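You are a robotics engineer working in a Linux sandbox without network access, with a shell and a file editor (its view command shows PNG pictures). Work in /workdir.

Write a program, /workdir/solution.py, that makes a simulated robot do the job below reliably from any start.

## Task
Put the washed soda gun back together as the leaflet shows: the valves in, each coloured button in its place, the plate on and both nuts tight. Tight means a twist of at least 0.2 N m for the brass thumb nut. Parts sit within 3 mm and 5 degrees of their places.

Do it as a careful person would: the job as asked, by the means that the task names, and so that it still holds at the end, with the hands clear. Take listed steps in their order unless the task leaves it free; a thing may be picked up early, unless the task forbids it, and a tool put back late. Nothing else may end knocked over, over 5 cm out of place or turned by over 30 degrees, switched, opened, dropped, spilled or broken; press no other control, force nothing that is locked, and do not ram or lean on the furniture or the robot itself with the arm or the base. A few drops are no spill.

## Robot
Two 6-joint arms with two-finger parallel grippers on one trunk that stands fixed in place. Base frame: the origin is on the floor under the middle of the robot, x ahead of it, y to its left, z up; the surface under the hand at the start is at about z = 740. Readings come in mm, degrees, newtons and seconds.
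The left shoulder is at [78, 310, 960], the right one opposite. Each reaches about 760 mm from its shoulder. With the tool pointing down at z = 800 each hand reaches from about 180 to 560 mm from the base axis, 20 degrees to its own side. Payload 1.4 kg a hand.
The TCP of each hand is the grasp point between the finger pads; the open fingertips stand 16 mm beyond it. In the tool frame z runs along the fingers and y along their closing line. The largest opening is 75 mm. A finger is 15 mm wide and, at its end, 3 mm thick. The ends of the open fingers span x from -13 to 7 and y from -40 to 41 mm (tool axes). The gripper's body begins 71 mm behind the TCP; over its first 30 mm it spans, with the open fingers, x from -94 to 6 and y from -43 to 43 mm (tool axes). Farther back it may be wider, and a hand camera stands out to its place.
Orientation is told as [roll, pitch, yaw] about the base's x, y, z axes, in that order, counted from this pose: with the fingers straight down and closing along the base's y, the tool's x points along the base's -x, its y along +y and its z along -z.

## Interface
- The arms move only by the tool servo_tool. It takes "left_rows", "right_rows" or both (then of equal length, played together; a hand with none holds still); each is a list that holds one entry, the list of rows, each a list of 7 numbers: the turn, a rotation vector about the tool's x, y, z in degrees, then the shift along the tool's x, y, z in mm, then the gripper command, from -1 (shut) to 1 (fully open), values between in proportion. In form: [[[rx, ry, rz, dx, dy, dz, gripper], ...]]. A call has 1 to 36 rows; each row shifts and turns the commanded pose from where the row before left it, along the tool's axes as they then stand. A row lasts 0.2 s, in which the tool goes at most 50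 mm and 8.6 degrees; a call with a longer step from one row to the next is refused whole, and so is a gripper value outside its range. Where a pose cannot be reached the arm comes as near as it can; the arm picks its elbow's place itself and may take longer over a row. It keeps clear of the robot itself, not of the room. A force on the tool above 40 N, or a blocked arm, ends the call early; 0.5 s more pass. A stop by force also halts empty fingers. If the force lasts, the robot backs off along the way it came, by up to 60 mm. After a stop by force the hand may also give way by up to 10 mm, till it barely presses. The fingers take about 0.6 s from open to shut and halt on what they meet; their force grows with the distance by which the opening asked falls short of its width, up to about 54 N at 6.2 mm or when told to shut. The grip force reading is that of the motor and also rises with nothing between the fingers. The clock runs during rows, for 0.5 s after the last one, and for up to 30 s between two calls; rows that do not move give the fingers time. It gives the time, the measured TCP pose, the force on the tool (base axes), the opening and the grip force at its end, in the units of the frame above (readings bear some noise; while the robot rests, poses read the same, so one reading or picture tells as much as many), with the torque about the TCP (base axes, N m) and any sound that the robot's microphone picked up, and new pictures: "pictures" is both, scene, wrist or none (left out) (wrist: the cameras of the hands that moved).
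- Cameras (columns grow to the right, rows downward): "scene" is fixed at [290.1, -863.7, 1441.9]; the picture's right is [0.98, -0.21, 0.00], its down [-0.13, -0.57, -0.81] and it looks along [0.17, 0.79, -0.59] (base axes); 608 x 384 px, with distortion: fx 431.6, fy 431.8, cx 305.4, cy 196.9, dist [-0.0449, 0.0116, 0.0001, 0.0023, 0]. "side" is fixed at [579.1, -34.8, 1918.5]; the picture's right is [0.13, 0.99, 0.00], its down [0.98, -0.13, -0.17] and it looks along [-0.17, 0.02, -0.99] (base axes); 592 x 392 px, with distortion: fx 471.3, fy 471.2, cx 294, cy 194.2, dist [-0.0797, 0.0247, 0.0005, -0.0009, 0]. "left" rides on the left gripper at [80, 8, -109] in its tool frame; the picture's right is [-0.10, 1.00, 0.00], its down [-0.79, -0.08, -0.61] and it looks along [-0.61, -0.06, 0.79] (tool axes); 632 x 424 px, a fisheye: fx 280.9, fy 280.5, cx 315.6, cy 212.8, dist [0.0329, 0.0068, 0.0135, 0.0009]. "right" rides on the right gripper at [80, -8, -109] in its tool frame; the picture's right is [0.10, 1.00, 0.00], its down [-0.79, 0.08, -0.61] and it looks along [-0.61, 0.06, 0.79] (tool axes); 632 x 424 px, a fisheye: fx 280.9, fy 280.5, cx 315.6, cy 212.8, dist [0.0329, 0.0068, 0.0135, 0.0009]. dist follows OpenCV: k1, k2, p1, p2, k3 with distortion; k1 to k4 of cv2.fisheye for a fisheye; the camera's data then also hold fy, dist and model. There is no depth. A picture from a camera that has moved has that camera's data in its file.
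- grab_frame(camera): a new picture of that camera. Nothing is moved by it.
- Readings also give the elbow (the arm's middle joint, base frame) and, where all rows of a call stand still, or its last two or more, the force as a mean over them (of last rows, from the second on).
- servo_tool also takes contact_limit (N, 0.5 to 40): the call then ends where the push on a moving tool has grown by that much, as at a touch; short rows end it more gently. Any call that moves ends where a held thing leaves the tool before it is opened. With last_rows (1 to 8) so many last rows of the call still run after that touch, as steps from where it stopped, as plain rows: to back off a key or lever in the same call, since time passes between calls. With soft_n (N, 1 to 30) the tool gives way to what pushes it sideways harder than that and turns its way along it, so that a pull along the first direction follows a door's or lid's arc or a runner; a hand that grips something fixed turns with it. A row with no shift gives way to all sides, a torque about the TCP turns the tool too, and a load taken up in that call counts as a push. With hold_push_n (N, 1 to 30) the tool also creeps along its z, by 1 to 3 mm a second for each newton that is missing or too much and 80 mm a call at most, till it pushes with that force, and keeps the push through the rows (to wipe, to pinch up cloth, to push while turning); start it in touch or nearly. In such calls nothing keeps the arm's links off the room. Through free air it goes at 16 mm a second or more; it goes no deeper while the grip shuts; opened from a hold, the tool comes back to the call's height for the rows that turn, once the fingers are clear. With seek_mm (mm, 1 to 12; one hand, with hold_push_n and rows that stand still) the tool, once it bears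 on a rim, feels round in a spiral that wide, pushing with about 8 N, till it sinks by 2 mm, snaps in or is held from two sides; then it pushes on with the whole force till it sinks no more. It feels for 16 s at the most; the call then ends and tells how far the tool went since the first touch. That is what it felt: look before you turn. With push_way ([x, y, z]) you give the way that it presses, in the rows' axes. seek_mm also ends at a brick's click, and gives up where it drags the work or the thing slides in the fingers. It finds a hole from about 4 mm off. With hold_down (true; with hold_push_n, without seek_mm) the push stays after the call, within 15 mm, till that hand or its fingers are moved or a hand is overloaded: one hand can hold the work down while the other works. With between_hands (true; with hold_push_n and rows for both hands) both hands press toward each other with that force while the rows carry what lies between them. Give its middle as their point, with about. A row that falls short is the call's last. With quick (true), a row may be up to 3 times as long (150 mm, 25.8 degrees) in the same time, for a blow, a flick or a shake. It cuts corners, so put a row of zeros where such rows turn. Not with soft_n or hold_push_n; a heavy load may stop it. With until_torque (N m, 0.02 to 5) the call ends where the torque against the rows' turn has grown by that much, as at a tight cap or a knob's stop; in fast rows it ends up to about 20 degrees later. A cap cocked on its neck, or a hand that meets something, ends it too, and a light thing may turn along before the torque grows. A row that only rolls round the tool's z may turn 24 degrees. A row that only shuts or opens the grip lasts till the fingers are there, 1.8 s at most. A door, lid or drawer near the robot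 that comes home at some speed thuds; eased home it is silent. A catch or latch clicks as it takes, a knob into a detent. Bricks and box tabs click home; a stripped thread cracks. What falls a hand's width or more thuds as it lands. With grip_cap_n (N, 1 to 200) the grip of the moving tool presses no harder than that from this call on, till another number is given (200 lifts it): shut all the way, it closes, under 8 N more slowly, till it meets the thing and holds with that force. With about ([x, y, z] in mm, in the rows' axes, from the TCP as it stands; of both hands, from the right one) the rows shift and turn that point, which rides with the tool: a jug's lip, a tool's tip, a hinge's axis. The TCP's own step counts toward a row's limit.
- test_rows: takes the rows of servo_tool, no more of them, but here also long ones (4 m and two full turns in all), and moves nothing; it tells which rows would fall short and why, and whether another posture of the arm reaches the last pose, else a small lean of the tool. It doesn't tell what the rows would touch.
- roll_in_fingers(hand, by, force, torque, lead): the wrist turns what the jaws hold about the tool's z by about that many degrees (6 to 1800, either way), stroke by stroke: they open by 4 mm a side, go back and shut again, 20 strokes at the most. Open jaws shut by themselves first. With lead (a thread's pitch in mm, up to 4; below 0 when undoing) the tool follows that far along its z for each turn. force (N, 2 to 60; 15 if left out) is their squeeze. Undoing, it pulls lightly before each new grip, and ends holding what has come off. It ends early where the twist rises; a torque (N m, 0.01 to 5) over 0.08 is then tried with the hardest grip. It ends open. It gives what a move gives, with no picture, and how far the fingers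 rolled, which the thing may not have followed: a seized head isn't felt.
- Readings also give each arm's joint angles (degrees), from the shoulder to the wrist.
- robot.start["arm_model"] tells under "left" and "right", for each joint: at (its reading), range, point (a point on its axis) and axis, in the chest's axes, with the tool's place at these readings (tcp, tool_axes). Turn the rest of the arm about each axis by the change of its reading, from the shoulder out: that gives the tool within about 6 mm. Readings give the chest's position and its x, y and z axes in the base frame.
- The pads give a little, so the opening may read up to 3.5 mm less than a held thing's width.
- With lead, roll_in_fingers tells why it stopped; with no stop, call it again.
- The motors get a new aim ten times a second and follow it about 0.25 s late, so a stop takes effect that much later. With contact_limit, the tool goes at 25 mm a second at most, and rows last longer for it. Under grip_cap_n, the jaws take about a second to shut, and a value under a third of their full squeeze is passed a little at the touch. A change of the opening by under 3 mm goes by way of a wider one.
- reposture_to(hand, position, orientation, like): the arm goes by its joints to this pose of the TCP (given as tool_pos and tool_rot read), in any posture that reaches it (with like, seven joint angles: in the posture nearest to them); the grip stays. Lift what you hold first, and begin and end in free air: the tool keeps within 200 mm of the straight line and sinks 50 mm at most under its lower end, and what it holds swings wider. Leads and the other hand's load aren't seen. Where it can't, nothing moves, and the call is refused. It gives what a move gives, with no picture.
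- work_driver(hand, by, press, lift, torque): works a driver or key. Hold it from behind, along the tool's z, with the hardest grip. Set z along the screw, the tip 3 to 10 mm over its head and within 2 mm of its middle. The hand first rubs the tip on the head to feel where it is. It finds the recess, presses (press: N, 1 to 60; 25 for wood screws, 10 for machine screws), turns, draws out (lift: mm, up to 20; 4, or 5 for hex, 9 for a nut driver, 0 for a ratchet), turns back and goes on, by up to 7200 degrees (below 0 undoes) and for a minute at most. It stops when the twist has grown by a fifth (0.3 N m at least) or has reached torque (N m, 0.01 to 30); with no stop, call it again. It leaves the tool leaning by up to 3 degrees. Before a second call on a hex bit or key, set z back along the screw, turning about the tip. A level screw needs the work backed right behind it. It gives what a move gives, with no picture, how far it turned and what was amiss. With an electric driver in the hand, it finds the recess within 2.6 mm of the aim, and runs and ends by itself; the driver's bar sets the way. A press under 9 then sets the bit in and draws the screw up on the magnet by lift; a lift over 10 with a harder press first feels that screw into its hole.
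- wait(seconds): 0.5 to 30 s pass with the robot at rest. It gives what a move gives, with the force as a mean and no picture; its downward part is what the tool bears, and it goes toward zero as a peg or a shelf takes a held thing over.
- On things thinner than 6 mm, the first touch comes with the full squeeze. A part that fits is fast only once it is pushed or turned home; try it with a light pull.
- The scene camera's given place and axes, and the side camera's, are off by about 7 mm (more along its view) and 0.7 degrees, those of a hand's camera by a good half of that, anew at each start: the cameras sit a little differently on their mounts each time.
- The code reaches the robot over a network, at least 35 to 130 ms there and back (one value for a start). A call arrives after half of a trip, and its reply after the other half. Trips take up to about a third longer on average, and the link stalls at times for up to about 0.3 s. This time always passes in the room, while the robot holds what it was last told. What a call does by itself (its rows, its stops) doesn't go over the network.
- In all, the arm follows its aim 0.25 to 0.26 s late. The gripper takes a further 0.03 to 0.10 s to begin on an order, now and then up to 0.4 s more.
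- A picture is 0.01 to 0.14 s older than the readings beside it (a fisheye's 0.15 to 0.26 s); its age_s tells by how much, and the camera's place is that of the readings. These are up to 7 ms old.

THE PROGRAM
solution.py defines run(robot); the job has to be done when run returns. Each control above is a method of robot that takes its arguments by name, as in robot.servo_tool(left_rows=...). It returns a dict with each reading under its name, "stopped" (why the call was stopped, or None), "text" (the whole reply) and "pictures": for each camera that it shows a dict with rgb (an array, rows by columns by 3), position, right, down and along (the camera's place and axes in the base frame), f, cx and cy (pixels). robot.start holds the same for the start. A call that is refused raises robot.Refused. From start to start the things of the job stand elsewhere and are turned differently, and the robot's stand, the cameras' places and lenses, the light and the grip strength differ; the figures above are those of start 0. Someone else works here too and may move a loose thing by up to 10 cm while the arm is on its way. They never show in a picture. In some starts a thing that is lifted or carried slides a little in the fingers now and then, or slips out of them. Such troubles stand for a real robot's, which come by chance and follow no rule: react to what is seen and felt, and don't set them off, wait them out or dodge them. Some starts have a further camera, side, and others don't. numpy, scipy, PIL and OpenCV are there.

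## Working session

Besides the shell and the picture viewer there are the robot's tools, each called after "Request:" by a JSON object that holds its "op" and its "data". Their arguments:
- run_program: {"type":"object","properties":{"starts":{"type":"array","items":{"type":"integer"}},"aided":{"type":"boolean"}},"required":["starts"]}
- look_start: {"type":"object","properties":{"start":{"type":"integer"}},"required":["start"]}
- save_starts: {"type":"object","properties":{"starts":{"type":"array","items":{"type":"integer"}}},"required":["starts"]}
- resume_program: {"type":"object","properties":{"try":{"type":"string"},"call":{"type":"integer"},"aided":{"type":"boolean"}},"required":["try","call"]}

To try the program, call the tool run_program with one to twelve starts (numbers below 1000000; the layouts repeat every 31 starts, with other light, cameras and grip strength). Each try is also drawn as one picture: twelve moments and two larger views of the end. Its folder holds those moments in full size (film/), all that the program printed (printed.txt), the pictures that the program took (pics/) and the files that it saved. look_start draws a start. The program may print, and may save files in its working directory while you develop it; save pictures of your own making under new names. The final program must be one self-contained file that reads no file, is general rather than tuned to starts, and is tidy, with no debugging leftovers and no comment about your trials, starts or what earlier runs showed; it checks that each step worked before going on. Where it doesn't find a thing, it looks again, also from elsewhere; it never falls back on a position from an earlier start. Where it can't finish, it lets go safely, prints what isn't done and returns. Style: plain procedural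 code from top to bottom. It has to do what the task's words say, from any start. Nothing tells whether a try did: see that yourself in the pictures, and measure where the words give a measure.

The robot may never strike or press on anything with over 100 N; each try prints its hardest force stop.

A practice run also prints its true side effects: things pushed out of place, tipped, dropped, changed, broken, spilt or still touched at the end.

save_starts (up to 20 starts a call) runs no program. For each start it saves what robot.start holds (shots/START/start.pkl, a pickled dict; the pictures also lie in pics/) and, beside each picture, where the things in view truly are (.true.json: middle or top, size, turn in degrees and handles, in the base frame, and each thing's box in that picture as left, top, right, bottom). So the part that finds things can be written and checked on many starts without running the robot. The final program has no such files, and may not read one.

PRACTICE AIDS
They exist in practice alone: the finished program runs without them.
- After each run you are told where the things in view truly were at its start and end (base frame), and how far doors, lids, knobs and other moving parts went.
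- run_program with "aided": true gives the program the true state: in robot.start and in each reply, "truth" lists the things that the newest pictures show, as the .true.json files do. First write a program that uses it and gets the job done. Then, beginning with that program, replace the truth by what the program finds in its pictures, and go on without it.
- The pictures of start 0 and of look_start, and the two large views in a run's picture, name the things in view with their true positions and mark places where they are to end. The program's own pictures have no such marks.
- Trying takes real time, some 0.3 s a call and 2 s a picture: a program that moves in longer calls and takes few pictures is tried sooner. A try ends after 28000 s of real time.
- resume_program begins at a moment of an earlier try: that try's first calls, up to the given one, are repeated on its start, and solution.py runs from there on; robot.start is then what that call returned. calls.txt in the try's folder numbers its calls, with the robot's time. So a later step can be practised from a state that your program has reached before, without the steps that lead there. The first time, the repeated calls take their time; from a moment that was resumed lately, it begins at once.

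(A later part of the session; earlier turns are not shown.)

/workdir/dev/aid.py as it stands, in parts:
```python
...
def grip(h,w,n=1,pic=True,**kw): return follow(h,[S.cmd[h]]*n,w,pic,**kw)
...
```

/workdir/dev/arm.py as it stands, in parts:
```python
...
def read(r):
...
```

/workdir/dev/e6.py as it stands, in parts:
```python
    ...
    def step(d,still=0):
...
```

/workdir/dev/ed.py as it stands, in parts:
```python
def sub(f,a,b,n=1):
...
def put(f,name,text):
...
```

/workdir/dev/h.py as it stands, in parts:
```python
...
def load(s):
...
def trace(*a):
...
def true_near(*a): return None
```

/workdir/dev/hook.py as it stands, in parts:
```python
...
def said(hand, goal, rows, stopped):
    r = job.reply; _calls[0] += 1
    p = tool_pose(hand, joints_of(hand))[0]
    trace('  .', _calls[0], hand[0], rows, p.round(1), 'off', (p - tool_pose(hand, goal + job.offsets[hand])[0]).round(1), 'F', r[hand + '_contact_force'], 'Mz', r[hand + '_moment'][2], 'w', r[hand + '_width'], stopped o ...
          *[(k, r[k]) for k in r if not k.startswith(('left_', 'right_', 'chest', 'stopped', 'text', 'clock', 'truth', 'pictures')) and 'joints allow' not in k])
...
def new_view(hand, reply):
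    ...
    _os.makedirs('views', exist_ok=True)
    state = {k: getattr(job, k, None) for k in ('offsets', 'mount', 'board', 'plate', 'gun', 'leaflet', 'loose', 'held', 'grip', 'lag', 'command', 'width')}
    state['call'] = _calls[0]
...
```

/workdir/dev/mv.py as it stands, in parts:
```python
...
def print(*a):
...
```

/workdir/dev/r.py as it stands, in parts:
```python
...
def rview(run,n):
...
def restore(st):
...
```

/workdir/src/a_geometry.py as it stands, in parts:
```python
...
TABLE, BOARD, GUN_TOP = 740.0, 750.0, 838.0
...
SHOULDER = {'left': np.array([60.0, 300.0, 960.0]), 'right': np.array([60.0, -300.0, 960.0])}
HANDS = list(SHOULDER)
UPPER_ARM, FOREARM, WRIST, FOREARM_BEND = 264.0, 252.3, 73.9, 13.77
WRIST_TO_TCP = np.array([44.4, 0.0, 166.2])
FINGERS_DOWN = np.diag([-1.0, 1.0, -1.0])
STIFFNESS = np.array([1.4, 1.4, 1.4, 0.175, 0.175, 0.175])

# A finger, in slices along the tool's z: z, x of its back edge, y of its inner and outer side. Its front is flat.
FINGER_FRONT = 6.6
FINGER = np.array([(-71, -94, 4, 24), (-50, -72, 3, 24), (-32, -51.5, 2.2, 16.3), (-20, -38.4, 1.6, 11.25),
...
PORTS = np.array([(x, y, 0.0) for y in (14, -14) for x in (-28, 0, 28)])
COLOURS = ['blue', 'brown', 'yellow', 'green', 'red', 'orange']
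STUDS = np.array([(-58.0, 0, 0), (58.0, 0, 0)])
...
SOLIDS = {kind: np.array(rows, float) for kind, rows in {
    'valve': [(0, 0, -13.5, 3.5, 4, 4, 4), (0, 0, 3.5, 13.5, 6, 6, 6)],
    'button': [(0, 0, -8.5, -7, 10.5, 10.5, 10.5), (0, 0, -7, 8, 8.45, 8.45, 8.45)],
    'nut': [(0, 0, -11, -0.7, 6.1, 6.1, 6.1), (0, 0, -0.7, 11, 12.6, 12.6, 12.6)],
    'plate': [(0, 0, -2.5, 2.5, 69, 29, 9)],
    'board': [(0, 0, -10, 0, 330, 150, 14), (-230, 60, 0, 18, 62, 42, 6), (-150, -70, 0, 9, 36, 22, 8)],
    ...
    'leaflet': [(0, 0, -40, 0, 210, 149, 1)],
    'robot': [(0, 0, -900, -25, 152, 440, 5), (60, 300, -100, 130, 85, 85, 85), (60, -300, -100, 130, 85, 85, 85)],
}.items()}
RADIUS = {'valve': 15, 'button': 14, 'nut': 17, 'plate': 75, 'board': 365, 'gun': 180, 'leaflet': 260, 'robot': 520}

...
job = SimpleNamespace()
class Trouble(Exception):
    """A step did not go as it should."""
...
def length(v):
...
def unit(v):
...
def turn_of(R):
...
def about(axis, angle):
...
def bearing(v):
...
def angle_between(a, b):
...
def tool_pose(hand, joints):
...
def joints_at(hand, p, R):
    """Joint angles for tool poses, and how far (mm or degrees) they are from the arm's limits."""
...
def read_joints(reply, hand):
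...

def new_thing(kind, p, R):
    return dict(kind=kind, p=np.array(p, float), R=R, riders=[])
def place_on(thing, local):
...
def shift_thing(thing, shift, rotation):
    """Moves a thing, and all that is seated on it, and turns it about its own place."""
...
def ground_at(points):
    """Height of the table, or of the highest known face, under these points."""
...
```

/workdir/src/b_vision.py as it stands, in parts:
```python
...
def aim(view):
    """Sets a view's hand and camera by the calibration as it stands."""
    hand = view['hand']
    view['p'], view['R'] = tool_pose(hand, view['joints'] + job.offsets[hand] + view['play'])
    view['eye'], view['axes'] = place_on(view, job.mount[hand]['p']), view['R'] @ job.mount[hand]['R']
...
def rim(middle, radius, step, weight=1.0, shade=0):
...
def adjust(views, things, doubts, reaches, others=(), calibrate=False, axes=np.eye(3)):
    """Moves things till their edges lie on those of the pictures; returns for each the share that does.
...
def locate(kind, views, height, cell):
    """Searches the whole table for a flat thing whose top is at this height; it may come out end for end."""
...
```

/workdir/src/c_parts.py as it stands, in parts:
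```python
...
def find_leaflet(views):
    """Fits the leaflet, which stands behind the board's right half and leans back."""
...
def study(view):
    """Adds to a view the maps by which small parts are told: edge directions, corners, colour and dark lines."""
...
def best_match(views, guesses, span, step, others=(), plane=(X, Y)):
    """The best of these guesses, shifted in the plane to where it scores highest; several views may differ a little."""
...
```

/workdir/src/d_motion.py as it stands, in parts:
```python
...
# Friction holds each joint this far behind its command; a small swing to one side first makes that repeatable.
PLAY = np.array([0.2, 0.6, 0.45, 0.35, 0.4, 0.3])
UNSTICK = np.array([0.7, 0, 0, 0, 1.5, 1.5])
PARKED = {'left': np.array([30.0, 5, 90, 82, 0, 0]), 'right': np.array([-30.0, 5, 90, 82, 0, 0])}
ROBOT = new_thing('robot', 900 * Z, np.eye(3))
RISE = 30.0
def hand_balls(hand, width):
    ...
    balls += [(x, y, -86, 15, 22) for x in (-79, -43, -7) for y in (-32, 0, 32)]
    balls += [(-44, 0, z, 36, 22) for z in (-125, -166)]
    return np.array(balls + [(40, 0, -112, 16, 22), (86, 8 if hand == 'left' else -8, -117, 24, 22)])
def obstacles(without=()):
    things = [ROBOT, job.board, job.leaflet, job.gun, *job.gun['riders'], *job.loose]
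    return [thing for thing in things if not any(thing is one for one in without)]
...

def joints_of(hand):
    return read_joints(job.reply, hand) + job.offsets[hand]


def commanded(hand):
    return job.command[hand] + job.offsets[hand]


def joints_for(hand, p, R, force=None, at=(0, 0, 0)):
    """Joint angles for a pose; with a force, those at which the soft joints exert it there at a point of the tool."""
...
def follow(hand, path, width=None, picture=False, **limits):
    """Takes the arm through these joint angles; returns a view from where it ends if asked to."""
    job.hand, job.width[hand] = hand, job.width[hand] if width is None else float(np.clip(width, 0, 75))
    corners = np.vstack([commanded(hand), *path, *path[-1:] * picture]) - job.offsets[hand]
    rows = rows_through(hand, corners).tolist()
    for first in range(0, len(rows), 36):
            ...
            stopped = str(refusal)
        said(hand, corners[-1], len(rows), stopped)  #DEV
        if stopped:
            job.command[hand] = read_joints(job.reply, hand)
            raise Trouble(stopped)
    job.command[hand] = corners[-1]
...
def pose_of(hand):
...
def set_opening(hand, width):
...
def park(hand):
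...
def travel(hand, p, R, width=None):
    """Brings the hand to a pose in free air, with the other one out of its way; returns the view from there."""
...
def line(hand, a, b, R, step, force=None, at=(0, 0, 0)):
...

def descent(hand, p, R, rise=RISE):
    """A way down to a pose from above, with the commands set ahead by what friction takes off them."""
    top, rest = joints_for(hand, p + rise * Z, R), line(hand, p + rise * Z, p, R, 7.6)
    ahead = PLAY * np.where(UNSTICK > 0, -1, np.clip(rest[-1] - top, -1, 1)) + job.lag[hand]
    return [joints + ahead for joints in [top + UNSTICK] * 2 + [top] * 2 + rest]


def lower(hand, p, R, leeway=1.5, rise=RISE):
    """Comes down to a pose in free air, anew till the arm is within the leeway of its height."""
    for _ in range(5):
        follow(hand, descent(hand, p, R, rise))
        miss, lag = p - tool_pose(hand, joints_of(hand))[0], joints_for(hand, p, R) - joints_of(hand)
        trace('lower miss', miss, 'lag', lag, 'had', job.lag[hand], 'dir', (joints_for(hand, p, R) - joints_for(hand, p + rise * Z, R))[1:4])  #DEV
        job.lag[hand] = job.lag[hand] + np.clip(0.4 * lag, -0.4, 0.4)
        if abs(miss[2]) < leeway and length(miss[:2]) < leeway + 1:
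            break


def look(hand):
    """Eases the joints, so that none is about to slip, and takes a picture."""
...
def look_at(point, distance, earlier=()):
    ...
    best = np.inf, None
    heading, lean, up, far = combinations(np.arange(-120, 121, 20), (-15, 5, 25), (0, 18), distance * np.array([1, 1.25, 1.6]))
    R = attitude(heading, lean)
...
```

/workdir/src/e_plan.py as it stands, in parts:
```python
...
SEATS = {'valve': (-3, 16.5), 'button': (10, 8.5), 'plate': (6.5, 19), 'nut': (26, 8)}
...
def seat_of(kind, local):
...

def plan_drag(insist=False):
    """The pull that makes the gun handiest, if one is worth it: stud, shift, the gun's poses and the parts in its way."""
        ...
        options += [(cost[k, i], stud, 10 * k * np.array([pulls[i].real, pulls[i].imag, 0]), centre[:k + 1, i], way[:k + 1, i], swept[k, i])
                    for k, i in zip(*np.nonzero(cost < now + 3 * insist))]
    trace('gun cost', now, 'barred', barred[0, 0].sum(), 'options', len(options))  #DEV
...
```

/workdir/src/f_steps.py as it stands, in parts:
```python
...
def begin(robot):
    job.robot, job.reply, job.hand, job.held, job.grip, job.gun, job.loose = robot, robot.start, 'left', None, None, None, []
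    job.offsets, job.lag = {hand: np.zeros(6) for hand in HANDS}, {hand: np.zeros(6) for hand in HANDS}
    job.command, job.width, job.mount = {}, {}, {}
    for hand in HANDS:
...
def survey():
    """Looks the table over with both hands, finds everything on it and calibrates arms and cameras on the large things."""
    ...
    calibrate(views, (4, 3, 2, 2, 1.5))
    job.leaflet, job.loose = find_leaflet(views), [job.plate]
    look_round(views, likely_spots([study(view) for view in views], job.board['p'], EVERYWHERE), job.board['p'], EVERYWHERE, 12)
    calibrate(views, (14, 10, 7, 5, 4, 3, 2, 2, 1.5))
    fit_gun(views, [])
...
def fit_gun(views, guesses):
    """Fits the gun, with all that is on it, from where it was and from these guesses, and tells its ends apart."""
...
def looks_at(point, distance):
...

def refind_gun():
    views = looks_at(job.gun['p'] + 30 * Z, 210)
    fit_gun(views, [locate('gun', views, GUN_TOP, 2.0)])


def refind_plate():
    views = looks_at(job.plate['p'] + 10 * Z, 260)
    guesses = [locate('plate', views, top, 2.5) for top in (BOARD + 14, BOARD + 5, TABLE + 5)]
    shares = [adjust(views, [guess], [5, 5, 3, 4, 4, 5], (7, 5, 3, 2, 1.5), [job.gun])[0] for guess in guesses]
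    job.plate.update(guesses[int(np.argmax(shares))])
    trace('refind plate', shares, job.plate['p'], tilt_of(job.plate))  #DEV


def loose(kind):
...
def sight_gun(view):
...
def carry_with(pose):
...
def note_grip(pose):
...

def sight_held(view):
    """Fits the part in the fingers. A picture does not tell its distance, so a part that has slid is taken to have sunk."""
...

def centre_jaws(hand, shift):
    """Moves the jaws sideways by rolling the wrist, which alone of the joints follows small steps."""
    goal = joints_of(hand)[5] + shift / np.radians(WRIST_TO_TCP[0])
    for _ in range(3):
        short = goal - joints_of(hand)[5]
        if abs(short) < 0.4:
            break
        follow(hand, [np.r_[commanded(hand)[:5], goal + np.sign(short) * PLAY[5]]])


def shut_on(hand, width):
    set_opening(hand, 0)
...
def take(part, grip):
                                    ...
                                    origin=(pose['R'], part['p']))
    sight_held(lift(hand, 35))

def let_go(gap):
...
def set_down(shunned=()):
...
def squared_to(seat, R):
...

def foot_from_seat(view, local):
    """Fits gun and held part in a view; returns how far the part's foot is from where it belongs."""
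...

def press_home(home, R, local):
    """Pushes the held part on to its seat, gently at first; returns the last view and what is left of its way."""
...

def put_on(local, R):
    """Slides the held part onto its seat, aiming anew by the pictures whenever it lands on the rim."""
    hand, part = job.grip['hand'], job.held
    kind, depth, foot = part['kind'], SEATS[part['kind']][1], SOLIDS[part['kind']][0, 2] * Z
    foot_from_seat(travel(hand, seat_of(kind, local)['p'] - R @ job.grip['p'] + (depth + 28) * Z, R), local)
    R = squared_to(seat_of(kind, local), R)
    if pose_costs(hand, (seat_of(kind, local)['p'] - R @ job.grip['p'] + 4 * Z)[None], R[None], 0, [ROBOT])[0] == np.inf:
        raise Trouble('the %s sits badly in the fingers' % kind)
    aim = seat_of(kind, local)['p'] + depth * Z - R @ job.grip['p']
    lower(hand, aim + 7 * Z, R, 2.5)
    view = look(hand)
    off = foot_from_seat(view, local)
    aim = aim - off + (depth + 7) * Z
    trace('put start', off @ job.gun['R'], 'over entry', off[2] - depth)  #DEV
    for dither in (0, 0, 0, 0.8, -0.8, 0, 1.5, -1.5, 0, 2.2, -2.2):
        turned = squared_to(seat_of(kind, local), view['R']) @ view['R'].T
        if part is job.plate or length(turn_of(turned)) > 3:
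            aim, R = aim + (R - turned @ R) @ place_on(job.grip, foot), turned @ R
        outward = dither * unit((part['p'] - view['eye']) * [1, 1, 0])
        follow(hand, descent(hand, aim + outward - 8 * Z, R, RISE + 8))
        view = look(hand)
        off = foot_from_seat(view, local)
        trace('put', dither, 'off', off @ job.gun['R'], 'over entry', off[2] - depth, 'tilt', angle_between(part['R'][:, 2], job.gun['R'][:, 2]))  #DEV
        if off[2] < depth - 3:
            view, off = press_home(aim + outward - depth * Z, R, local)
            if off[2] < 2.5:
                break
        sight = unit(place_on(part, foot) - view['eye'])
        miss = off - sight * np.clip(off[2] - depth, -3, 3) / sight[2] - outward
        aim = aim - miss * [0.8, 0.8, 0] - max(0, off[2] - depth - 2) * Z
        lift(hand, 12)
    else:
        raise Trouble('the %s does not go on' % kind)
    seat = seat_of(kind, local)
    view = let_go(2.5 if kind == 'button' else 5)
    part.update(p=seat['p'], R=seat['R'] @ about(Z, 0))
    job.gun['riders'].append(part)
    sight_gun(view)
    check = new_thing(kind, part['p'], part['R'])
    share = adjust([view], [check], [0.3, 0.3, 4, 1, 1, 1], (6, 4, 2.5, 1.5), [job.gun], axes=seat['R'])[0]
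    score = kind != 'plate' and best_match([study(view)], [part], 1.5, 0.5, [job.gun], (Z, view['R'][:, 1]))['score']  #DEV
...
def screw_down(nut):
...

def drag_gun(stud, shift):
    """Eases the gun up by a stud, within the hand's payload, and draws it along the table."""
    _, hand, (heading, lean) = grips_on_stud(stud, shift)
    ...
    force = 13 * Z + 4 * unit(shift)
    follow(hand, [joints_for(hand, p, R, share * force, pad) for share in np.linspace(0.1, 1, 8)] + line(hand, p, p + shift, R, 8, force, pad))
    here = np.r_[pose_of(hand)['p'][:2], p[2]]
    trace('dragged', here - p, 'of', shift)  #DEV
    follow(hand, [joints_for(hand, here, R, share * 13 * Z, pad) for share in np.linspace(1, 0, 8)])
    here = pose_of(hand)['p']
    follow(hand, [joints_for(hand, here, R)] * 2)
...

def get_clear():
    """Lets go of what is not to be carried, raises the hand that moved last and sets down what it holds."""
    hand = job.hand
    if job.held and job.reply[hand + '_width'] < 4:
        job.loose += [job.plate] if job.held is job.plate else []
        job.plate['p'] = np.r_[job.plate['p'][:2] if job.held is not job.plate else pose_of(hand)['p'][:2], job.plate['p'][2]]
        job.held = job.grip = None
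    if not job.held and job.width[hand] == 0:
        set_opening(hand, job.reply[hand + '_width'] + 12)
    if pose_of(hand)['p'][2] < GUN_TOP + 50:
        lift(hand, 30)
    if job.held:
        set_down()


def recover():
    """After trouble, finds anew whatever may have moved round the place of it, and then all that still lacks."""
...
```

View /workdir/v/a.png

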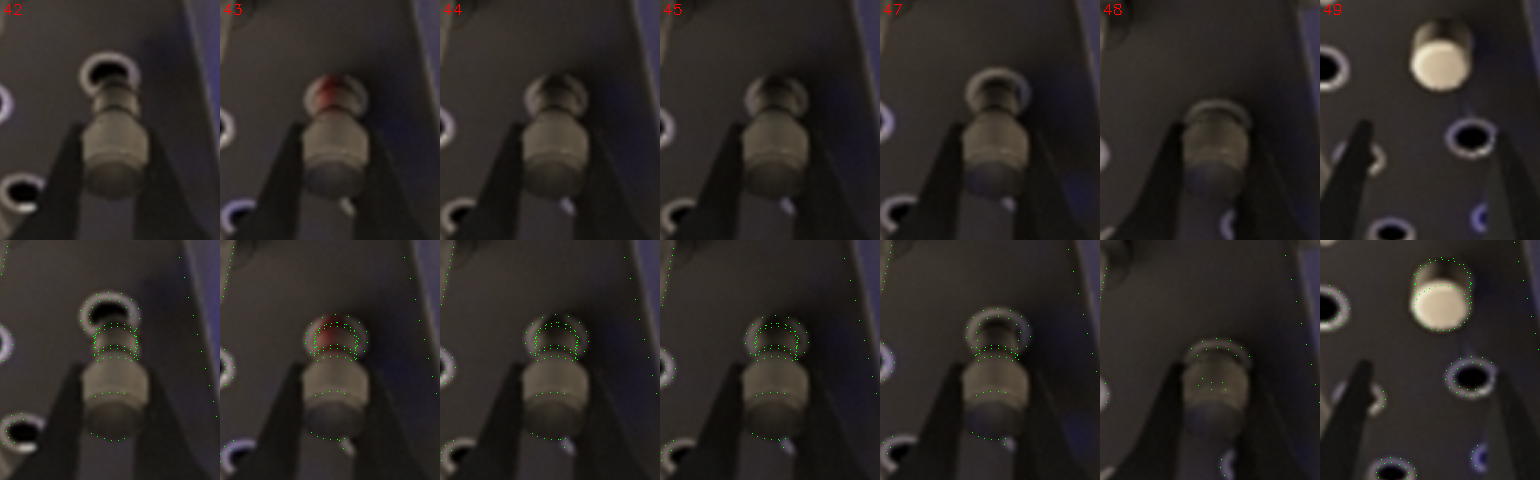

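```bash
cd /workdir/dev; cat > f6.py <<'EOF'
from r import *
import re
for s in (0,1,2,7,9):
    run='022_start%d'%s; L=open('/workdir/runs/%s/log.txt'%run).read().split('\n'); n=0
    for i,l in enumerate(L):
        if '  view' in l: n=int(l.split()[-1])
        if ' FIT ' in l: fit=l
        if 'put start' in l:
            v,st=rview(run,n); st2=rview(run,n+1)[1]; restore(st); aim(v)
            held=place_on(v,st2['grip']['p']); T=min([t for t in v['truth'] if 'valve' in t['name']],key=lambda t:length(np.array(t['centre'])-held))
            G=[t for t in v['truth'] if 'body' in t['name']][0]
            gz=st2['gun']['p'][2]-(G['centre'][2]+32.5); o=st2['grip']['origin'][1]
            print(s,v['hand'],'pick r %.0f z %.0f'%(length((o-SHOULDER[v['hand']])[:2]),o[2]),'gun r %.0f'%length((held-SHOULDER[v['hand']])[:2]),'arm err at gun %.1f'%gz,'at pick %.1f'%(gz-(held[2]-T['centre'][2])),'off',st['offsets'][v['hand']])
EOF
python f6.py
```

```text
0 left pick r 234 z 753 gun r 458 arm err at gun 3.2 at pick 0.5 off [ 0.92 -0.49  0.11 -0.05 -0.13  0.09]
0 left pick r 338 z 763 gun r 461 arm err at gun 3.3 at pick 0.9 off [ 0.92 -0.49  0.11 -0.05 -0.13  0.09]
0 right pick r 406 z 763 gun r 543 arm err at gun 5.5 at pick 0.0 off [ 0.77 -0.76  0.14 -2.03 -0.14 -2.85]
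0 left pick r 516 z 764 gun r 448 arm err at gun 2.9 at pick 2.9 off [ 0.92 -0.49  0.11 -0.05 -0.13  0.09]
1 right pick r 484 z 764 gun r 439 arm err at gun 3.1 at pick 5.2 off [ 0.38 -0.18 -0.06  1.93 -0.43 -1.62]
1 left pick r 355 z 763 gun r 474 arm err at gun 3.6 at pick 1.4 off [-0.79 -0.01 -0.22  2.55  2.78 -1.86]
2 left pick r 312 z 763 gun r 496 arm err at gun 2.5 at pick 1.3 off [ 2.35 -0.38  0.01  0.31 -2.62 -0.2 ]
2 left pick r 457 z 763 gun r 452 arm err at gun 3.3 at pick 1.7 off [ 2.35 -0.38  0.01  0.31 -2.62 -0.2 ]
7 left pick r 285 z 763 gun r 446 arm err at gun 4.6 at pick 0.3 off [ 1.82  0.28 -1.59  0.02 -0.92  1.06]
7 left pick r 368 z 763 gun r 445 arm err at gun 4.8 at pick -0.2 off [ 1.82  0.28 -1.59  0.02 -0.92  1.06]
7 right pick r 351 z 763 gun r 488 arm err at gun 3.0 at pick -0.8 off [ 0.38 -0.38 -0.52 -3.31  0.43  4.38]
9 right pick r 319 z 753 gun r 530 arm err at gun 5.2 at pick -0.2 off [-0.26 -0.18 -0.37  0.23  0.92  0.03]
9 right pick r 322 z 753 gun r 530 arm err at gun 5.2 at pick 0.6 off [-0.26 -0.18 -0.37  0.23  0.92  0.03]
9 left pick r 324 z 763 gun r 446 arm err at gun 4.0 at pick 0.3 off [ 0.43 -0.55  0.27  0.5   0.33 -1.06]
9 left pick r 332 z 763 gun r 447 arm err at gun 3.6 at pick 8.7 off [ 0.43 -0.55  0.27  0.5   0.33 -1.06]
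9 left pick r 472 z 753 gun r 454 arm err at gun 5.3 at pick 3.0 off [ 0.43 -0.55  0.27  0.5   0.33 -1.06]
```

```bash
cd /workdir/dev; cat a2.py; python - <<'EOF'
import pickle
P=pickle.load(open('poses.pkl','rb')); print(type(P), len(P)); k=list(P)[0] if isinstance(P,dict) else 0; print(k, type(P[k]), len(P[k])); print(str(P[k][0] if isinstance(P[k],list) else P[k])[:600])
EOF
```

```text
from t import *
from vis import *
PO=pickle.load(open('poses.pkl','rb'))
def basis(h,r,p,extra):
    P=np.array(r[h+'_tool_pos']);R=from_rpy(r[h+'_tool_rot']); c=np.array(p['position'])
    pts,ax=joints(h,P,R); J=np.vstack([np.cross(ax,c-pts).T*np.pi/180,ax.T])
    M=np.zeros((6,6));M[:3,:3]=R;M[3:,3:]=R
    # gravity torque Nm
    ms=[(1.0,(pts[1]+pts[2])/2,1),(1.0,(pts[2]+pts[3])/2,2),(.4,pts[3],2),(.4,pts[4],3),(.8,P-44*R[:,0]-100*R[:,2],5)]
    tau=np.array([sum(m*np.cross(x-pts[j],[0,0,-9.81])@ax[j]/1000 for m,x,k in ms if k>=j) for j in range(6)])
    B=[J,M]; pr=[2]*6+[3,3,3,.4,.4,.4]
    if extra>=1: B.append(J[:,1:5]*tau[1:5]); pr+=[.3,.3,.5,.5]
    if extra>=2: B.append(np.vstack([np.eye(3),np.zeros((3,3))])); pr+=[2,2,2]
    return np.hstack(B),np.array(pr)
for extra in (0,1,2):
  allr=[];par=[]
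  for s in STARTS:
    D=data(s)
    for hand in ('left','right'):
        rows=[(basis(h,r,p,extra),x,np.linalg.inv(C+np.diag([.5,.5,.5,.1,.1,.1])**2)) for (h,r,p),(x,C,q) in zip(D,PO[s]) if h==hand and q>0.4]
        pr=rows[0][0][1]; w=np.ones(len(rows))
        for it in range(10):
            H=np.diag(pr**-2.);g=np.zeros(len(pr))
            for ((B,_),x,W),k in zip(rows,w): H+=k*B.T@W@B; g+=k*B.T@W@x
            th=np.linalg.solve(H,g); e=[x-B@th for (B,_),x,W in rows]; chi=np.array([a@W@a for a,(_,_,W) in zip(e,rows)]); w=1/(1+chi/12)
        allr+=[np.r_[a,c] for a,c in zip(e,chi)]; par.append(th)
  allr=np.array(allr); par=np.array(par)
  print(extra,'med abs',np.median(np.abs(allr),0),'p90',np.percentile(np.abs(allr),90,axis=0))
  print(' mean',par.mean(0)); print(' std ',par.std(0))
print(par[:8])
<class 'dict'> 12
0 <class 'list'> 24
(array([ 0.13948857,  4.33269504,  1.33922623,  0.21697453, -0.79396688,
        0.47579824]), array([[ 5.41886256e+00,  6.58028993e-01, -7.15677745e-02,
        -1.50843887e-01,  6.25534060e-01, -1.51097135e-01],
       [ 6.58028993e-01,  1.04444806e+00, -1.12714020e-01,
        -8.71320264e-02,  7.09364325e-02, -4.49740001e-02],
       [-7.15677745e-02, -1.12714020e-01,  5.13462888e+00,
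         3.23999342e-01,  2.26771060e-01,  7.79213074e-02],
       [-1.50843887e-01, -8.71320264e-02,  3.23999342e-01,
         3.03676663e-02, -5.37557241e-03,  8.19475305e-03],
       [ 6.25534060e-01,  7.0
```

```bash
cd /workdir/dev; python a2.py 2>&1 | head -40 | cut -c1-220
```

```text
0 med abs [ 1.24  1.17  0.99  0.17  0.27  0.11 10.35] p90 [ 3.73  4.4   3.45  0.48  0.83  0.32 54.86]
 mean [-0.17  0.32 -0.24 -0.06  0.51 -0.41  1.11 -0.32 -2.01  0.03 -0.2  -0.  ]
 std  [0.51 0.89 1.07 2.03 1.2  2.05 5.43 2.43 4.54 0.3  0.37 0.15]
1 med abs [1.02 1.14 0.96 0.17 0.23 0.11 8.95] p90 [ 3.56  4.92  3.66  0.51  0.74  0.33 52.61]
 mean [-0.16 -0.23 -0.26 -0.16  0.48 -0.4   0.55 -0.43 -1.23 -0.   -0.17  0.    0.03  0.05  0.2   0.14]
 std  [0.53 1.45 1.18 2.13 1.2  2.04 4.79 2.49 4.4  0.33 0.36 0.15 0.04 0.11 0.27 0.19]
2 med abs [0.83 0.65 0.83 0.16 0.21 0.1  5.59] p90 [ 3.    2.36  2.99  0.45  0.71  0.32 17.72]
 mean [-0.11 -0.46  0.02 -0.12  0.49 -0.35  0.14 -0.18 -1.06  0.02 -0.2  -0.01  0.04  0.02  0.24  0.17  0.23 -0.3  -0.5 ]
 std  [0.39 0.54 0.68 2.02 1.23 2.16 3.23 1.94 3.65 0.34 0.34 0.13 0.02 0.08 0.18 0.18 6.79 1.99 1.01]
[[-0.12  0.32 -0.27 -0.03 -0.04 -0.39 -0.77  3.86 -2.31 -0.48 -0.42 -0.17 -0.01  0.04  0.26  0.13  0.62  0.79  0.77]
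 [-0.18 -1.14  0.62 -2.57  0.02 -2.78 -0.28  3.04 -3.34  0.16 -0.03 -0.23  0.06  0.03  0.3   0.01 -7.54  2.48  0.42]
 [ 0.07 -1.19  1.   -1.3   0.26  1.74 -0.53 -0.61 -5.79 -0.11 -0.42  0.09  0.06 -0.05  0.46  0.48 -3.27 -2.08 -0.1 ]
 [-0.07 -1.02  0.85 -1.03  0.91  0.03  1.35 -0.67 -1.14  0.13 -0.12  0.02  0.05 -0.05  0.34  0.05 -0.88 -1.27 -0.26]
 [ 0.27 -0.15 -0.83 -1.13 -0.75  4.29  2.33 -1.72 -6.79 -0.32 -0.82  0.25  0.02  0.16  0.2   0.17 -3.55 -2.37  1.46]
 [-0.67 -0.93  0.25 -0.76  2.4  -0.42 -0.23 -3.85 -3.45 -0.32 -0.54  0.13  0.06  0.    0.36  0.33 -0.41 -1.76 -0.45]
 [-0.36 -0.5  -0.66 -1.87  1.57  1.93 -0.6  -0.73  2.24  0.01 -0.15  0.1   0.04  0.11  0.14 -0.05 -6.27 -1.37 -0.64]
 [-0.2  -1.37  1.02 -2.14  1.37 -4.5  -3.21  2.4   0.53  0.61 -0.7  -0.26  0.08 -0.02  0.25 -0.13 -4.47  0.7   0.28]]
```

```bash
cd /workdir/dev; cat > f7.py <<'EOF'
from r import *
import h
G=h.__dict__
C=[0,0,0]
def sag(j):
    s=np.sin(np.radians(np.cumsum(j[1:4])-[0,FOREARM_BEND,0]))*[8,5.2,2]
    return np.r_[0,np.cumsum(s[::-1])[::-1]*C,0,0]
def aim2(view):
    hand = view['hand']
    view['p'], view['R'] = tool_pose(hand, view['joints'] + job.offsets[hand] + view['play']+sag(view['joints'])-sag(np.array([0,10,90,75,0,0])))
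    view['eye'], view['axes'] = place_on(view, job.mount[hand]['p']), view['R'] @ job.mount[hand]['R']
G['aim']=aim2
G['trace']=lambda *a:None
import copy
data={}
for s in (0,1,2,7,9):
    run='022_start%d'%s; L=open('/workdir/runs/%s/log.txt'%run).read().split('\n'); n=0; N=None; close=[]
    for i,l in enumerate(L):
        if '  view' in l: n=int(l.split()[-1])
        if N is None and ' FOUND ' in l: N=n
        if ' gun [' in l and 'moved' in l and ('held' not in L[i+1] or 'scores' not in L[i+1] or 'put ' not in L[i+3] or 'start' in L[i+3]) and 'home' not in L[i+3]: close.append(n)
    data[s]=([rview(run,k)[0] for k in range(1,N+1)],rview(run,N+1)[1],[(rview(run,k)[0],rview(run,k+1)[1]['gun']) for k in close[:9]])
for c in eval(sys.argv[1]):
    C[:]=c; E=[]; sh=[]; pl=[]
    for s,(V,st,close) in data.items():
        restore(copy.deepcopy(st)); V=[dict(v,play=np.zeros(6)) for v in V]
        for v in V: aim2(v)
        for _ in range(2): share=adjust(V,[job.board,job.plate,job.gun],[[30,30,.1,.05,.05,8],[5,5,.5,.2,.2,5],[5,5,2,.5,.5,5]],(8,5,4,3,2,1.5),calibrate=True)
        sh.append(share); pl.append(np.sqrt(np.mean([v['play']**2 for v in V],0)))
        T=[t for v in V for t in v['truth'] if 'body' in t['name']][0]; e=[]
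        for v,gun in close:
            v=dict(v); aim2(v); gun=copy.deepcopy(gun); a=adjust([v],[gun],[4,4,4,1,1,2],(10,7,4,2.5,2,1.5,1.5))[0]
            t=[t for t in v['truth'] if 'body' in t['name']][0]; rad=unit((v['p']-SHOULDER[v['hand']])*[1,1,0])
            e.append((length((v['p']-SHOULDER[v['hand']])[:2]),gun['p'][2]-t['centre'][2]-32.5,np.degrees(gun['R'][:,2]@rad)))
        e=np.array(e); E+=list(e); print('  ',s,'survey gun z %.1f plate %.1f'%(job.gun['p'][2]-T['centre'][2]-32.5,job.plate['p'][2]),'dz',e[:,1].round(1),'r',e[:,0].round(-1).astype(int))
    E=np.array(E); print(c,'share',np.mean(sh,0),'play',np.mean(pl,0),'dz',E[:,1].mean().round(2),E[:,1].std().round(2),'slope',np.polyfit(E[:,0],E[:,1],1)[0].round(3),'pitch',E[:,2].mean().round(2),E[:,2].std().round(2))
EOF
time python f7.py "[(0,0,0),(.04,.03,.24),(.08,.06,.24)]"
```

```text
   0 survey gun z 1.1 plate 761.4 dz [1.1 5.8 2.6 3.2 3.3 2.9 3.3 2.9 2.2] r [500 460 460 460 460 460 460 460 440]
   1 survey gun z 0.8 plate 762.1 dz [3.  3.2 2.9 2.1 3.3 3.7] r [540 440 440 440 480 470]
   2 survey gun z 1.0 plate 761.4 dz [2.1 2.6 2.7 2.9 2.8 3.5] r [500 490 490 500 440 450]
   7 survey gun z 1.6 plate 761.9 dz [6.6 4.1 6.2 4.9 4.4 4.1 4.5 4.5 4.2] r [530 460 440 440 450 450 440 440 450]
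   9 survey gun z -2.0 plate 761.7 dz [-0.   4.8  5.2  4.9  4.7  5.2  5.6  3.6  3.9] r [450 530 530 530 530 530 530 450 450]
(0, 0, 0) share [0.69 0.76 0.55] play [0.07 0.09 0.08 0.11 0.18 0.08] dz 3.67 1.34 slope 0.011 pitch 0.14 0.39
   0 survey gun z 1.1 plate 761.5 dz [1.9 5.4 2.  2.7 2.6 2.3 2.7 2.3 2.1] r [500 460 460 460 460 460 460 460 440]
   1 survey gun z 0.8 plate 762.1 dz [3.9 2.8 2.6 1.6 2.7 3. ] r [530 440 440 440 470 470]
   2 survey gun z 1.1 plate 761.5 dz [1.3 1.9 2.  2.6 2.4 3.1] r [490 490 490 500 440 450]
   7 survey gun z 1.6 plate 761.9 dz [1.4 4.8 5.7 4.4 4.  3.6 4.1 4.  3.7] r [530 460 440 440 450 450 440 440 450]
   9 survey gun z -2.1 plate 761.7 dz [-0.4  3.5  4.   3.7  3.5  4.   4.3  2.8  3.1] r [450 530 530 530 520 530 530 450 450]
(0.04, 0.03, 0.24) share [0.69 0.76 0.55] play [0.06 0.06 0.06 0.1  0.17 0.08] dz 3.03 1.18 slope 0.001 pitch 0.21 0.39
   0 survey gun z 1.0 plate 761.6 dz [1.5 5.1 1.5 2.1 2.  1.7 2.1 1.7 2.5] r [500 460 460 460 460 460 460 460 440]
   1 survey gun z 0.8 plate 762.1 dz [3.4 2.4 2.2 1.1 2.1 2.4] r [530 440 440 440 470 470]
   2 survey gun z 0.9 plate 761.5 dz [0.5 1.1 1.2 4.1 1.9 2.5] r [490 490 490 500 440 450]
   7 survey gun z 1.5 plate 761.8 dz [2.2 5.3 5.2 4.  3.5 3.1 3.7 3.5 3.3] r [530 460 440 440 440 440 440 440 440]
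   9 survey gun z -2.2 plate 761.7 dz [-1.   2.4  2.8  2.6  2.3  2.8  3.2  2.   2.3] r [440 520 530 530 520 530 530 450 450]
(0.08, 0.06, 0.24) share [0.69 0.76 0.55] play [0.06 0.06 0.06 0.1  0.15 0.08] dz 2.52 1.23 slope -0.002 pitch 0.27 0.4
real	0m57.572s
user	0m41.258s
sys	0m0.978s
```

```bash
cd /workdir
cat > dev/u1.py <<'EOF'
from ed import *
sub('a',"""STIFFNESS = np.array([1.4, 1.4, 1.4, 0.175, 0.175, 0.175])
""","""STIFFNESS = np.array([1.4, 1.4, 1.4, 0.175, 0.175, 0.175])
# How far the gears of each joint give under the weight of upper arm, forearm and hand when these are level.
SAG = np.array([(0, 0.48, 0, 0, 0, 0), (0, 0.31, 0.26, 0, 0, 0), (0, 0.12, 0.1, 0.5, 0, 0)])
""")
sub('a',"""    'robot': [""","""    'wall': [(0, 0, -100, 900, 200, 900, 1)],
    'robot': [""")
sub('a',"'leaflet': 260, 'robot': 520}","'leaflet': 260, 'wall': 1300, 'robot': 520}")
sub('a',"""def new_thing(""",'''def joint_errors(hand, joints):
    """By how much the joints truly stand beyond what the motors read."""
    return job.offsets[hand] + np.sin(np.radians(np.cumsum(joints[..., 1:4], -1) - [0, FOREARM_BEND, 0])) @ SAG


def new_thing(''')
sub('b',"view['joints'] + job.offsets[hand] + view['play'])","view['joints'] + joint_errors(hand, view['joints']) + view['play'])")
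sub('d',"""PLAY = np.array([0.2, 0.6, 0.45, 0.35, 0.4, 0.3])
UNSTICK = np.array([0.7, 0, 0, 0, 1.5, 1.5])
PARKED = {'left': np.array([30.0, 5, 90, 82, 0, 0]), 'right': np.array([-30.0, 5, 90, 82, 0, 0])}""",
"""PLAY = np.array([0.2, 0.6, 0.45, 0.35, 0.25, 0.3])
UNSTICK = np.array([0.9, -2.5, -1.2, 1.2, 1.5, 1.5])
PARKED = {'left': np.array([20.0, 5, 90, 82, 0, 0]), 'right': np.array([-25.0, 5, 90, 82, 0, 0])}""")
sub('d',"(-44, 0, z, 36, 22) for z in (-125, -166)]","(-44, 0, z, 36, 22) for z in (-125, -166, -240)]")
sub('d',"things = [ROBOT, job.board, job.leaflet,","things = [ROBOT, job.wall, job.board, job.leaflet,")
put('d','joints_of','''
def joints_of(hand):
    joints = read_joints(job.reply, hand)
    return joints + joint_errors(hand, joints)
''')
put('d','commanded','''
def commanded(hand):
    return job.command[hand] + joint_errors(hand, job.command[hand])
''')
sub('d',"""    corners = np.vstack([commanded(hand), *path, *path[-1:] * picture]) - job.offsets[hand]
""","""    path = np.vstack([*path, *path[-1:] * picture])
    corners = np.vstack([job.command[hand], path - joint_errors(hand, path - joint_errors(hand, path))])
""")
sub('d',"said(hand, corners[-1], len(rows), stopped)","said(hand, path[-1], len(rows), stopped)")
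sub('d',"            job.command[hand] = read_joints(job.reply, hand)\n","            job.command[hand], job.lag[hand] = read_joints(job.reply, hand), np.zeros(3)\n")
put('d','descent','''
def descent(hand, p, R, rise=RISE):
    """A way down to a pose on which each joint ends by moving the same way every time, and so lags alike."""
    p = p + job.lag[hand]
    path = np.array([joints_for(hand, p + rise * Z, R)] + line(hand, p + rise * Z, p, R, 7.6))
    path[:, 1] -= np.linspace(1, 0, len(path)) * max(0, path[0, 1] - path[-1, 1] + 2.5)
    return list(np.vstack([path[0], [path[0] + UNSTICK] * 2, path[0], path]) - np.sign(UNSTICK) * PLAY)


def learn_lag(hand, miss):
    job.lag[hand] = np.clip(job.lag[hand] + 0.35 * np.clip(miss, -4, 4), -6, 6)
''')
put('d','lower','''
def lower(hand, p, R, leeway=1.5, rise=RISE):
    """Comes down to a pose in free air, anew till the arm is within the leeway of its height."""
    for _ in range(4):
        follow(hand, descent(hand, p, R, rise))
        miss = p - pose_of(hand)['p']
        trace('lower miss', miss, 'had', job.lag[hand])  #DEV
        learn_lag(hand, miss)
        if abs(miss[2]) < leeway and length(miss[:2]) < leeway + 1:
            break
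''')
put('d','lift','''
def lift(hand, height, picture=True):
    """Goes straight up, or by the shoulder alone where the arm cannot; returns the view from there."""
    path = [joints_of(hand)]
    p, R = tool_pose(hand, path[0])
    for rise in np.linspace(0, height, int(height / 8) + 2)[1:]:
        joints, room = joints_at(hand, p + rise * Z, R)
        path.append(joints if room > 1 else path[-1] - [0, 1.2, 0, 0, 0, 0])
    return follow(hand, [joints + 1.5 * PLAY * np.clip(path[-1] - path[0], -1, 1) for joints in path[1:]], picture=picture)
''')
sub('d',"(-15, 5, 25), (0, 18), distance * np.array([1, 1.25, 1.6]))","(-15, 5, 25, 45), (0, 18), distance * np.array([1, 1.25, 1.6]))")
sub('f',"job.offsets, job.lag = {hand: np.zeros(6) for hand in HANDS}, {hand: np.zeros(6) for hand in HANDS}\n    job.command, job.width, job.mount = {}, {}, {}",
 "job.offsets, job.lag = {hand: np.zeros(6) for hand in HANDS}, {hand: np.zeros(3) for hand in HANDS}\n    job.command, job.width, job.mount, job.drags = {}, {}, {}, 0")
sub('f',"    job.leaflet, job.loose = find_leaflet(views), [job.plate]\n",
 "    job.leaflet, job.loose = find_leaflet(views), [job.plate]\n    job.wall = new_thing('wall', place_on(job.board, -790 * X), job.board['R'])\n")
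sub('e',"def plan_drag(insist=False):","def plan_drag():")
sub('e',"cost < now + 3 * insist","cost < now - job.drags")
put('f','refind_gun','''
def refind_gun():
    """Finds the gun anew, and the board too: it lies loose and may slide with the gun, with all that stands on it."""
    views = looks_at(job.gun['p'] + 30 * Z, 210)
    fit_gun(views, [locate('gun', views, GUN_TOP, 2.0)])
    board = dict(job.board)
    share = adjust(views, [board], [15, 15, 0.1, 0.05, 0.05, 2], (40, 28, 20, 14, 10, 7, 4, 3), [job.gun])[0]
    trace('board moved', board['p'] - job.board['p'], turn_of(board['R'] @ job.board['R'].T), share)  #DEV
    if share > 0.3 and length(board['p'] - job.board['p']) > 7:
        job.board['riders'] = [part for part in job.loose if ground_at(part['p']) > BOARD - 3]
        shift_thing(job.board, board['p'] - job.board['p'], board['R'] @ job.board['R'].T)
        job.board['riders'] = []
''')
put('f','sight_held','''
def sight_held(view, search=False):
    """Fits the part in the fingers; a search in free air also finds one that has slid or swung there."""
    part, across = job.held, view['R'][:, 1]
    was = job.grip['p']  #DEV
    if view['width'] < 4:
        raise Trouble('the %s has left the fingers' % part['kind'])
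    carry_with(view)
    if part is job.plate:
        doubts, reaches = ([3, 1, 3, 1, 4, 1], (10, 6, 4, 2.5, 1.5)) if search else ([1, 0.5, 1, 0.5, 1, 0.5], (3, 2, 1.5))
        share = adjust([view], [part], doubts, reaches, [job.gun], axes=view['R'])[0]
    else:
        share = search and search_held(view, across)
        adjust([view], [part], [0.5, 0.3, 0.5, 0.5, 0.8 + search, 0.5], (2, 1.5), [job.gun], axes=view['R'])
    note_grip(view)
    trace('held', job.grip['p'], 'axis', job.grip['R'][:, 2], 'moved', job.grip['p'] - was, share, 'at', part['p'], true_near(view, part['kind'], part['p']))  #DEV
    if search and share < 0.17:
        raise Trouble('the %s is not seen well in the fingers' % part['kind'])


def search_held(view, across):
    """A picture does not tell the part's distance, so one that has moved since it was first seen is taken to have sunk."""
    part, views = job.held, [study(view)]
    plane = unit(np.cross(across, part['p'] - view['eye'])), 0.1 * across
    here = best_match(views, [part], 1 if 'seen' in job.grip else 3, 0.5, plane=plane)
    moved = best_match(views, [dict(part, R=about(across, a) @ part['R']) for a in (0, -10, 10, -20, 20, -35, 35)],
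                       9, 0.6, plane=(Z if 'seen' in job.grip else plane[0], plane[1]))
    trace('held scores', here['score'], moved['score'], length(moved['p'] - part['p']), length(turn_of(moved['R'] @ part['R'].T)))  #DEV
    part.update(moved if moved['score'] > max(0.3, here['score'] + 0.15) else here)
    job.grip['seen'] = True
    return part['score']
''')
put('f','centre_jaws','''
def centre_jaws(hand, shift):
    """Moves the jaws sideways by rolling the wrist, which follows small steps best."""
    goal, short = joints_of(hand)[5] + shift / np.radians(WRIST_TO_TCP[0]), 0
    for _ in range(4):
        before, short = short, goal - joints_of(hand)[5]
        if abs(short) < 0.5:
            break
        start = commanded(hand)[5] if before * short > 0 else goal - short + np.sign(short) * PLAY[5]
        follow(hand, [np.r_[commanded(hand)[:5], start + short]])
''')
sub('f',"    sight_held(lift(hand, 35))","    sight_held(lift(hand, 35), True)")
put('f','foot_from_seat','''
def off_seat(local):
    """Looks at gun and held part; returns how far the part's foot is from where it belongs, and the line of sight to it."""
    view = look(job.grip['hand'])
    sight_gun(view)
    sight_held(view)
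    foot = SOLIDS[job.held['kind']][0, 2] * Z
    trace('off seat', (place_on(job.held, foot) - place_on(seat_of(job.held['kind'], local), foot)) @ view['R'][:, :2], 'over entry', (place_on(job.held, foot) - place_on(seat_of(job.held['kind'], local), foot))[2] - SEATS[job.held['kind']][1], 'tilt', angle_between(job.held['R'][:, 2], job.gun['R'][:, 2]), 'yaw', bearing(job.held['R'][:, 0] @ job.gun['R']))  #DEV
    return place_on(job.held, foot) - place_on(seat_of(job.held['kind'], local), foot), unit(job.held['p'] - view['eye'])


def tool_over(local, R, height):
    """The tool's pose, near these axes, with the held part square over its seat by this much."""
    seat = seat_of(job.held['kind'], local)
    R = squared_to(seat, R)
    p = place_on(seat, height * Z) - R @ job.grip['p']
    if joints_at(job.grip['hand'], p + 20 * Z, R)[1] < 1 or not -30 < angle_between(R[:, 2], -Z) < 42:
        raise Trouble('the %s sits badly in the fingers' % job.held['kind'])
    return p, R
''')
put('f','press_home','''
def press_home(local, R):
    """Pushes the held part on, gently at first; tells whether it got to its seat, and where its foot is."""
    hand = job.grip['hand']
    for force in (3, 7):
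        home, R = tool_over(local, R, -1)
        home = home + job.lag[hand]
        path = line(hand, pose_of(hand)['p'] + job.lag[hand], home, R, 4)
        follow(hand, path + [joints_for(hand, home, R, -push * Z) for push in (force / 2, force, force)])
        off, sight = off_seat(local)
        amiss = length(off - sight * (off @ sight))
        trace('home', force, 'amiss', amiss, 'along', off @ sight)  #DEV
        if amiss < 1.6 and abs(off @ sight) < 8:
            return True, off, sight
    return False, off, sight
''')
put('f','put_on','''
def put_on(local, R):
    """Slides the held part onto its seat, aiming anew by the pictures whenever it lands on the rim."""
    hand, part = job.grip['hand'], job.held
    kind, depth = part['kind'], SEATS[part['kind']][1]
    view = travel(hand, *tool_over(local, R, depth + 28))
    sight_gun(view)
    sight_held(view, True)
    lower(hand, *tool_over(local, R, depth + 8), 4)
    off, sight = off_seat(local)
    for dither in (0, 0, 0, 0, 0.8, -0.8, 0, 0, 1.5, -1.5, 0, 0, 2.2, -2.2, 0):
        p, R = tool_over(local, R, depth - 8)
        p = p + dither * unit(sight * [1, 1, 0])
        follow(hand, descent(hand, p, R, RISE + 5))
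        trace('put', dither, 'arm miss', (p - pose_of(hand)['p']) @ about(Z, joints_of(hand)[0]))  #DEV
        learn_lag(hand, (p - pose_of(hand)['p']) * [1, 1, 0])
        off, sight = off_seat(local)
        if off[2] < depth - 2:
            seated, off, sight = press_home(local, R)
            if seated:
                return leave_on(local)
        # On the rim the foot's height is known, and that tells how far from the camera the part truly is.
        if abs(off[2] - depth) < 6.5:
            part['p'] = part['p'] - 0.8 * sight * (off[2] - depth) / sight[2]
            note_grip(pose_of(hand))
        lift(hand, 8 + max(0, depth - off[2]), False)
    raise Trouble('the %s does not go on' % kind)


def leave_on(local):
    """Lets the held part go on its seat and makes sure that it stays there."""
    part, seat = job.held, seat_of(job.held['kind'], local)
    view = let_go(2.5 if part['kind'] == 'button' else 5)
    part.update(seat)
    job.gun['riders'].append(part)
    sight_gun(view)
    check = new_thing(part['kind'], part['p'], part['R'])
    share = adjust([view], [check], [0.3, 0.3, 4, 1, 1, 1], (6, 4, 2.5, 1.5), [job.gun], axes=seat['R'])[0]
    score = part['kind'] != 'plate' and best_match([study(view)], [part], 1.5, 0.5, [job.gun], (Z, view['R'][:, 1]))['score']  #DEV
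    trace('seated', (check['p'] - part['p']) @ seat['R'], share, score, true_near(view, part['kind'], part['p']), true_near(view, 'gun', part['p']))  #DEV
''')
sub('f',"""    follow(hand, [joints_for(hand, p, R, share * force, pad) for share in np.linspace(0.1, 1, 8)] + line(hand, p, p + shift, R, 8, force, pad))
""","""    follow(hand, [joints_for(hand, p, R, share * force, pad) for share in np.linspace(0.1, 1, 8)] + line(hand, p, p + shift, R, 8, force, pad))
    short = (p + shift - pose_of(hand)['p']) @ unit(shift)
    if short > 12:
        follow(hand, line(hand, p + shift, p + shift + min(short, 35) * unit(shift), R, 8, force, pad))
""")
sub('f',"        drag_gun(stud, shift)\n","        job.drags += 1\n        drag_gun(stud, shift)\n")
put('f','get_clear','''
def get_clear():
    """Lets go of what is not to be carried, raises the hand that moved last and sets down what it holds."""
    hand = job.hand
    if job.held and job.reply[hand + '_width'] < 4:
        if job.held is job.plate:
            job.plate.update(p=np.r_[pose_of(hand)['p'][:2], BOARD + 2.5])
            job.loose.append(job.plate)
        job.held = job.grip = None
    if not job.held and job.width[hand] == 0:
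        set_opening(hand, job.reply[hand + '_width'] + 12)
    if pose_of(hand)['p'][2] < GUN_TOP + 70:
        lift(hand, 35, False)
    if job.held:
        set_down()
''')
EOF
cd dev; python u1.py; sed -i 's/tool_pose(hand, goal + job.offsets\[hand\])/tool_pose(hand, goal)/' hook.py; sed -i "s/'leaflet', 'loose', 'held'/'leaflet', 'wall', 'drags', 'loose', 'held'/" hook.py
cat > short.py <<'EOF'


def run(robot):
    begin(robot)
    survey()
    steps = [('making room', make_room)]
    steps += [('valve %d' % (k + 1), fit, 'valve', port) for k, port in enumerate(PORTS[:2])]
    steps += [('%s button' % colour, fit, 'button', port, colour) for port, colour in zip(PORTS[:2], COLOURS)]
    steps += [('plate', fit, 'plate', 0 * X)]
    for k, stud in enumerate(STUDS[:1]):
        steps += [('nut %d' % (k + 1), fit, 'nut', stud), ('tightening nut %d' % (k + 1), lambda: screw_down(job.gun['riders'][-1]))]
    for name, step, *arguments in steps:
        for attempt in range(2):
            try:
                if attempt:
                    recover()
                trace('STEP', name)
                step(*arguments)
                break
            except Trouble as trouble:
                print('%s: %s' % (name, trouble))
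        else:
            get_clear()
    park('left'); park('right')
EOF
cat > f8.py <<'EOF'
from r import *
import h; h.trace=lambda *a:print(*a)
run='022_start7'; L=open('/workdir/runs/%s/log.txt'%run).read().split('\n'); n=0
for s in (7,0,1,9):
  run='022_start%d'%s; L=open('/workdir/runs/%s/log.txt'%run).read().split('\n'); n=0
  for l in L:
    if '  view' in l: n=int(l.split()[-1])
    if 'gun guess' in l:
        V=[rview(run,k)[0] for k in (n+1,n+2)]; restore(rview(run,n+3)[1])
        for v in V: aim(v)
        board=dict(job.board); share = adjust(V, [board], [15, 15, 0.1, 0.05, 0.05, 2], (40, 28, 20, 14, 10, 7, 4, 3), [job.gun])[0]
        print(s,n,board['p']-job.board['p'],turn_of(board['R'] @ job.board['R'].T),share)
EOF
python f8.py
```

```text
7 35 [-34.49  -2.05  -0.  ] [0.   0.   0.84] 0.2871590455210492
7 39 [-35.29  -5.35  -0.01] [-0.   0.   1.2] 0.27511686470582286
7 43 [-34.09  -2.78  -0.  ] [-0.    0.    0.95] 0.2604178840479686
0 44 [-6.47  1.67 -0.01] [-0.    0.    0.78] 0.15693557195851449
0 48 [-7.7   2.16 -0.01] [-0.    0.   -0.32] 0.29308526023558557
0 94 [-7.11  7.66 -0.01] [-0.    0.    0.63] 0.17017422133597365
1 34 [ -9.99 -10.63  -0.  ] [-0.    0.   -0.78] 0.1847016115440798
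9 56 [-5.14  0.93 -0.01] [-0.    0.   -0.04] 0.28600491863707905
```

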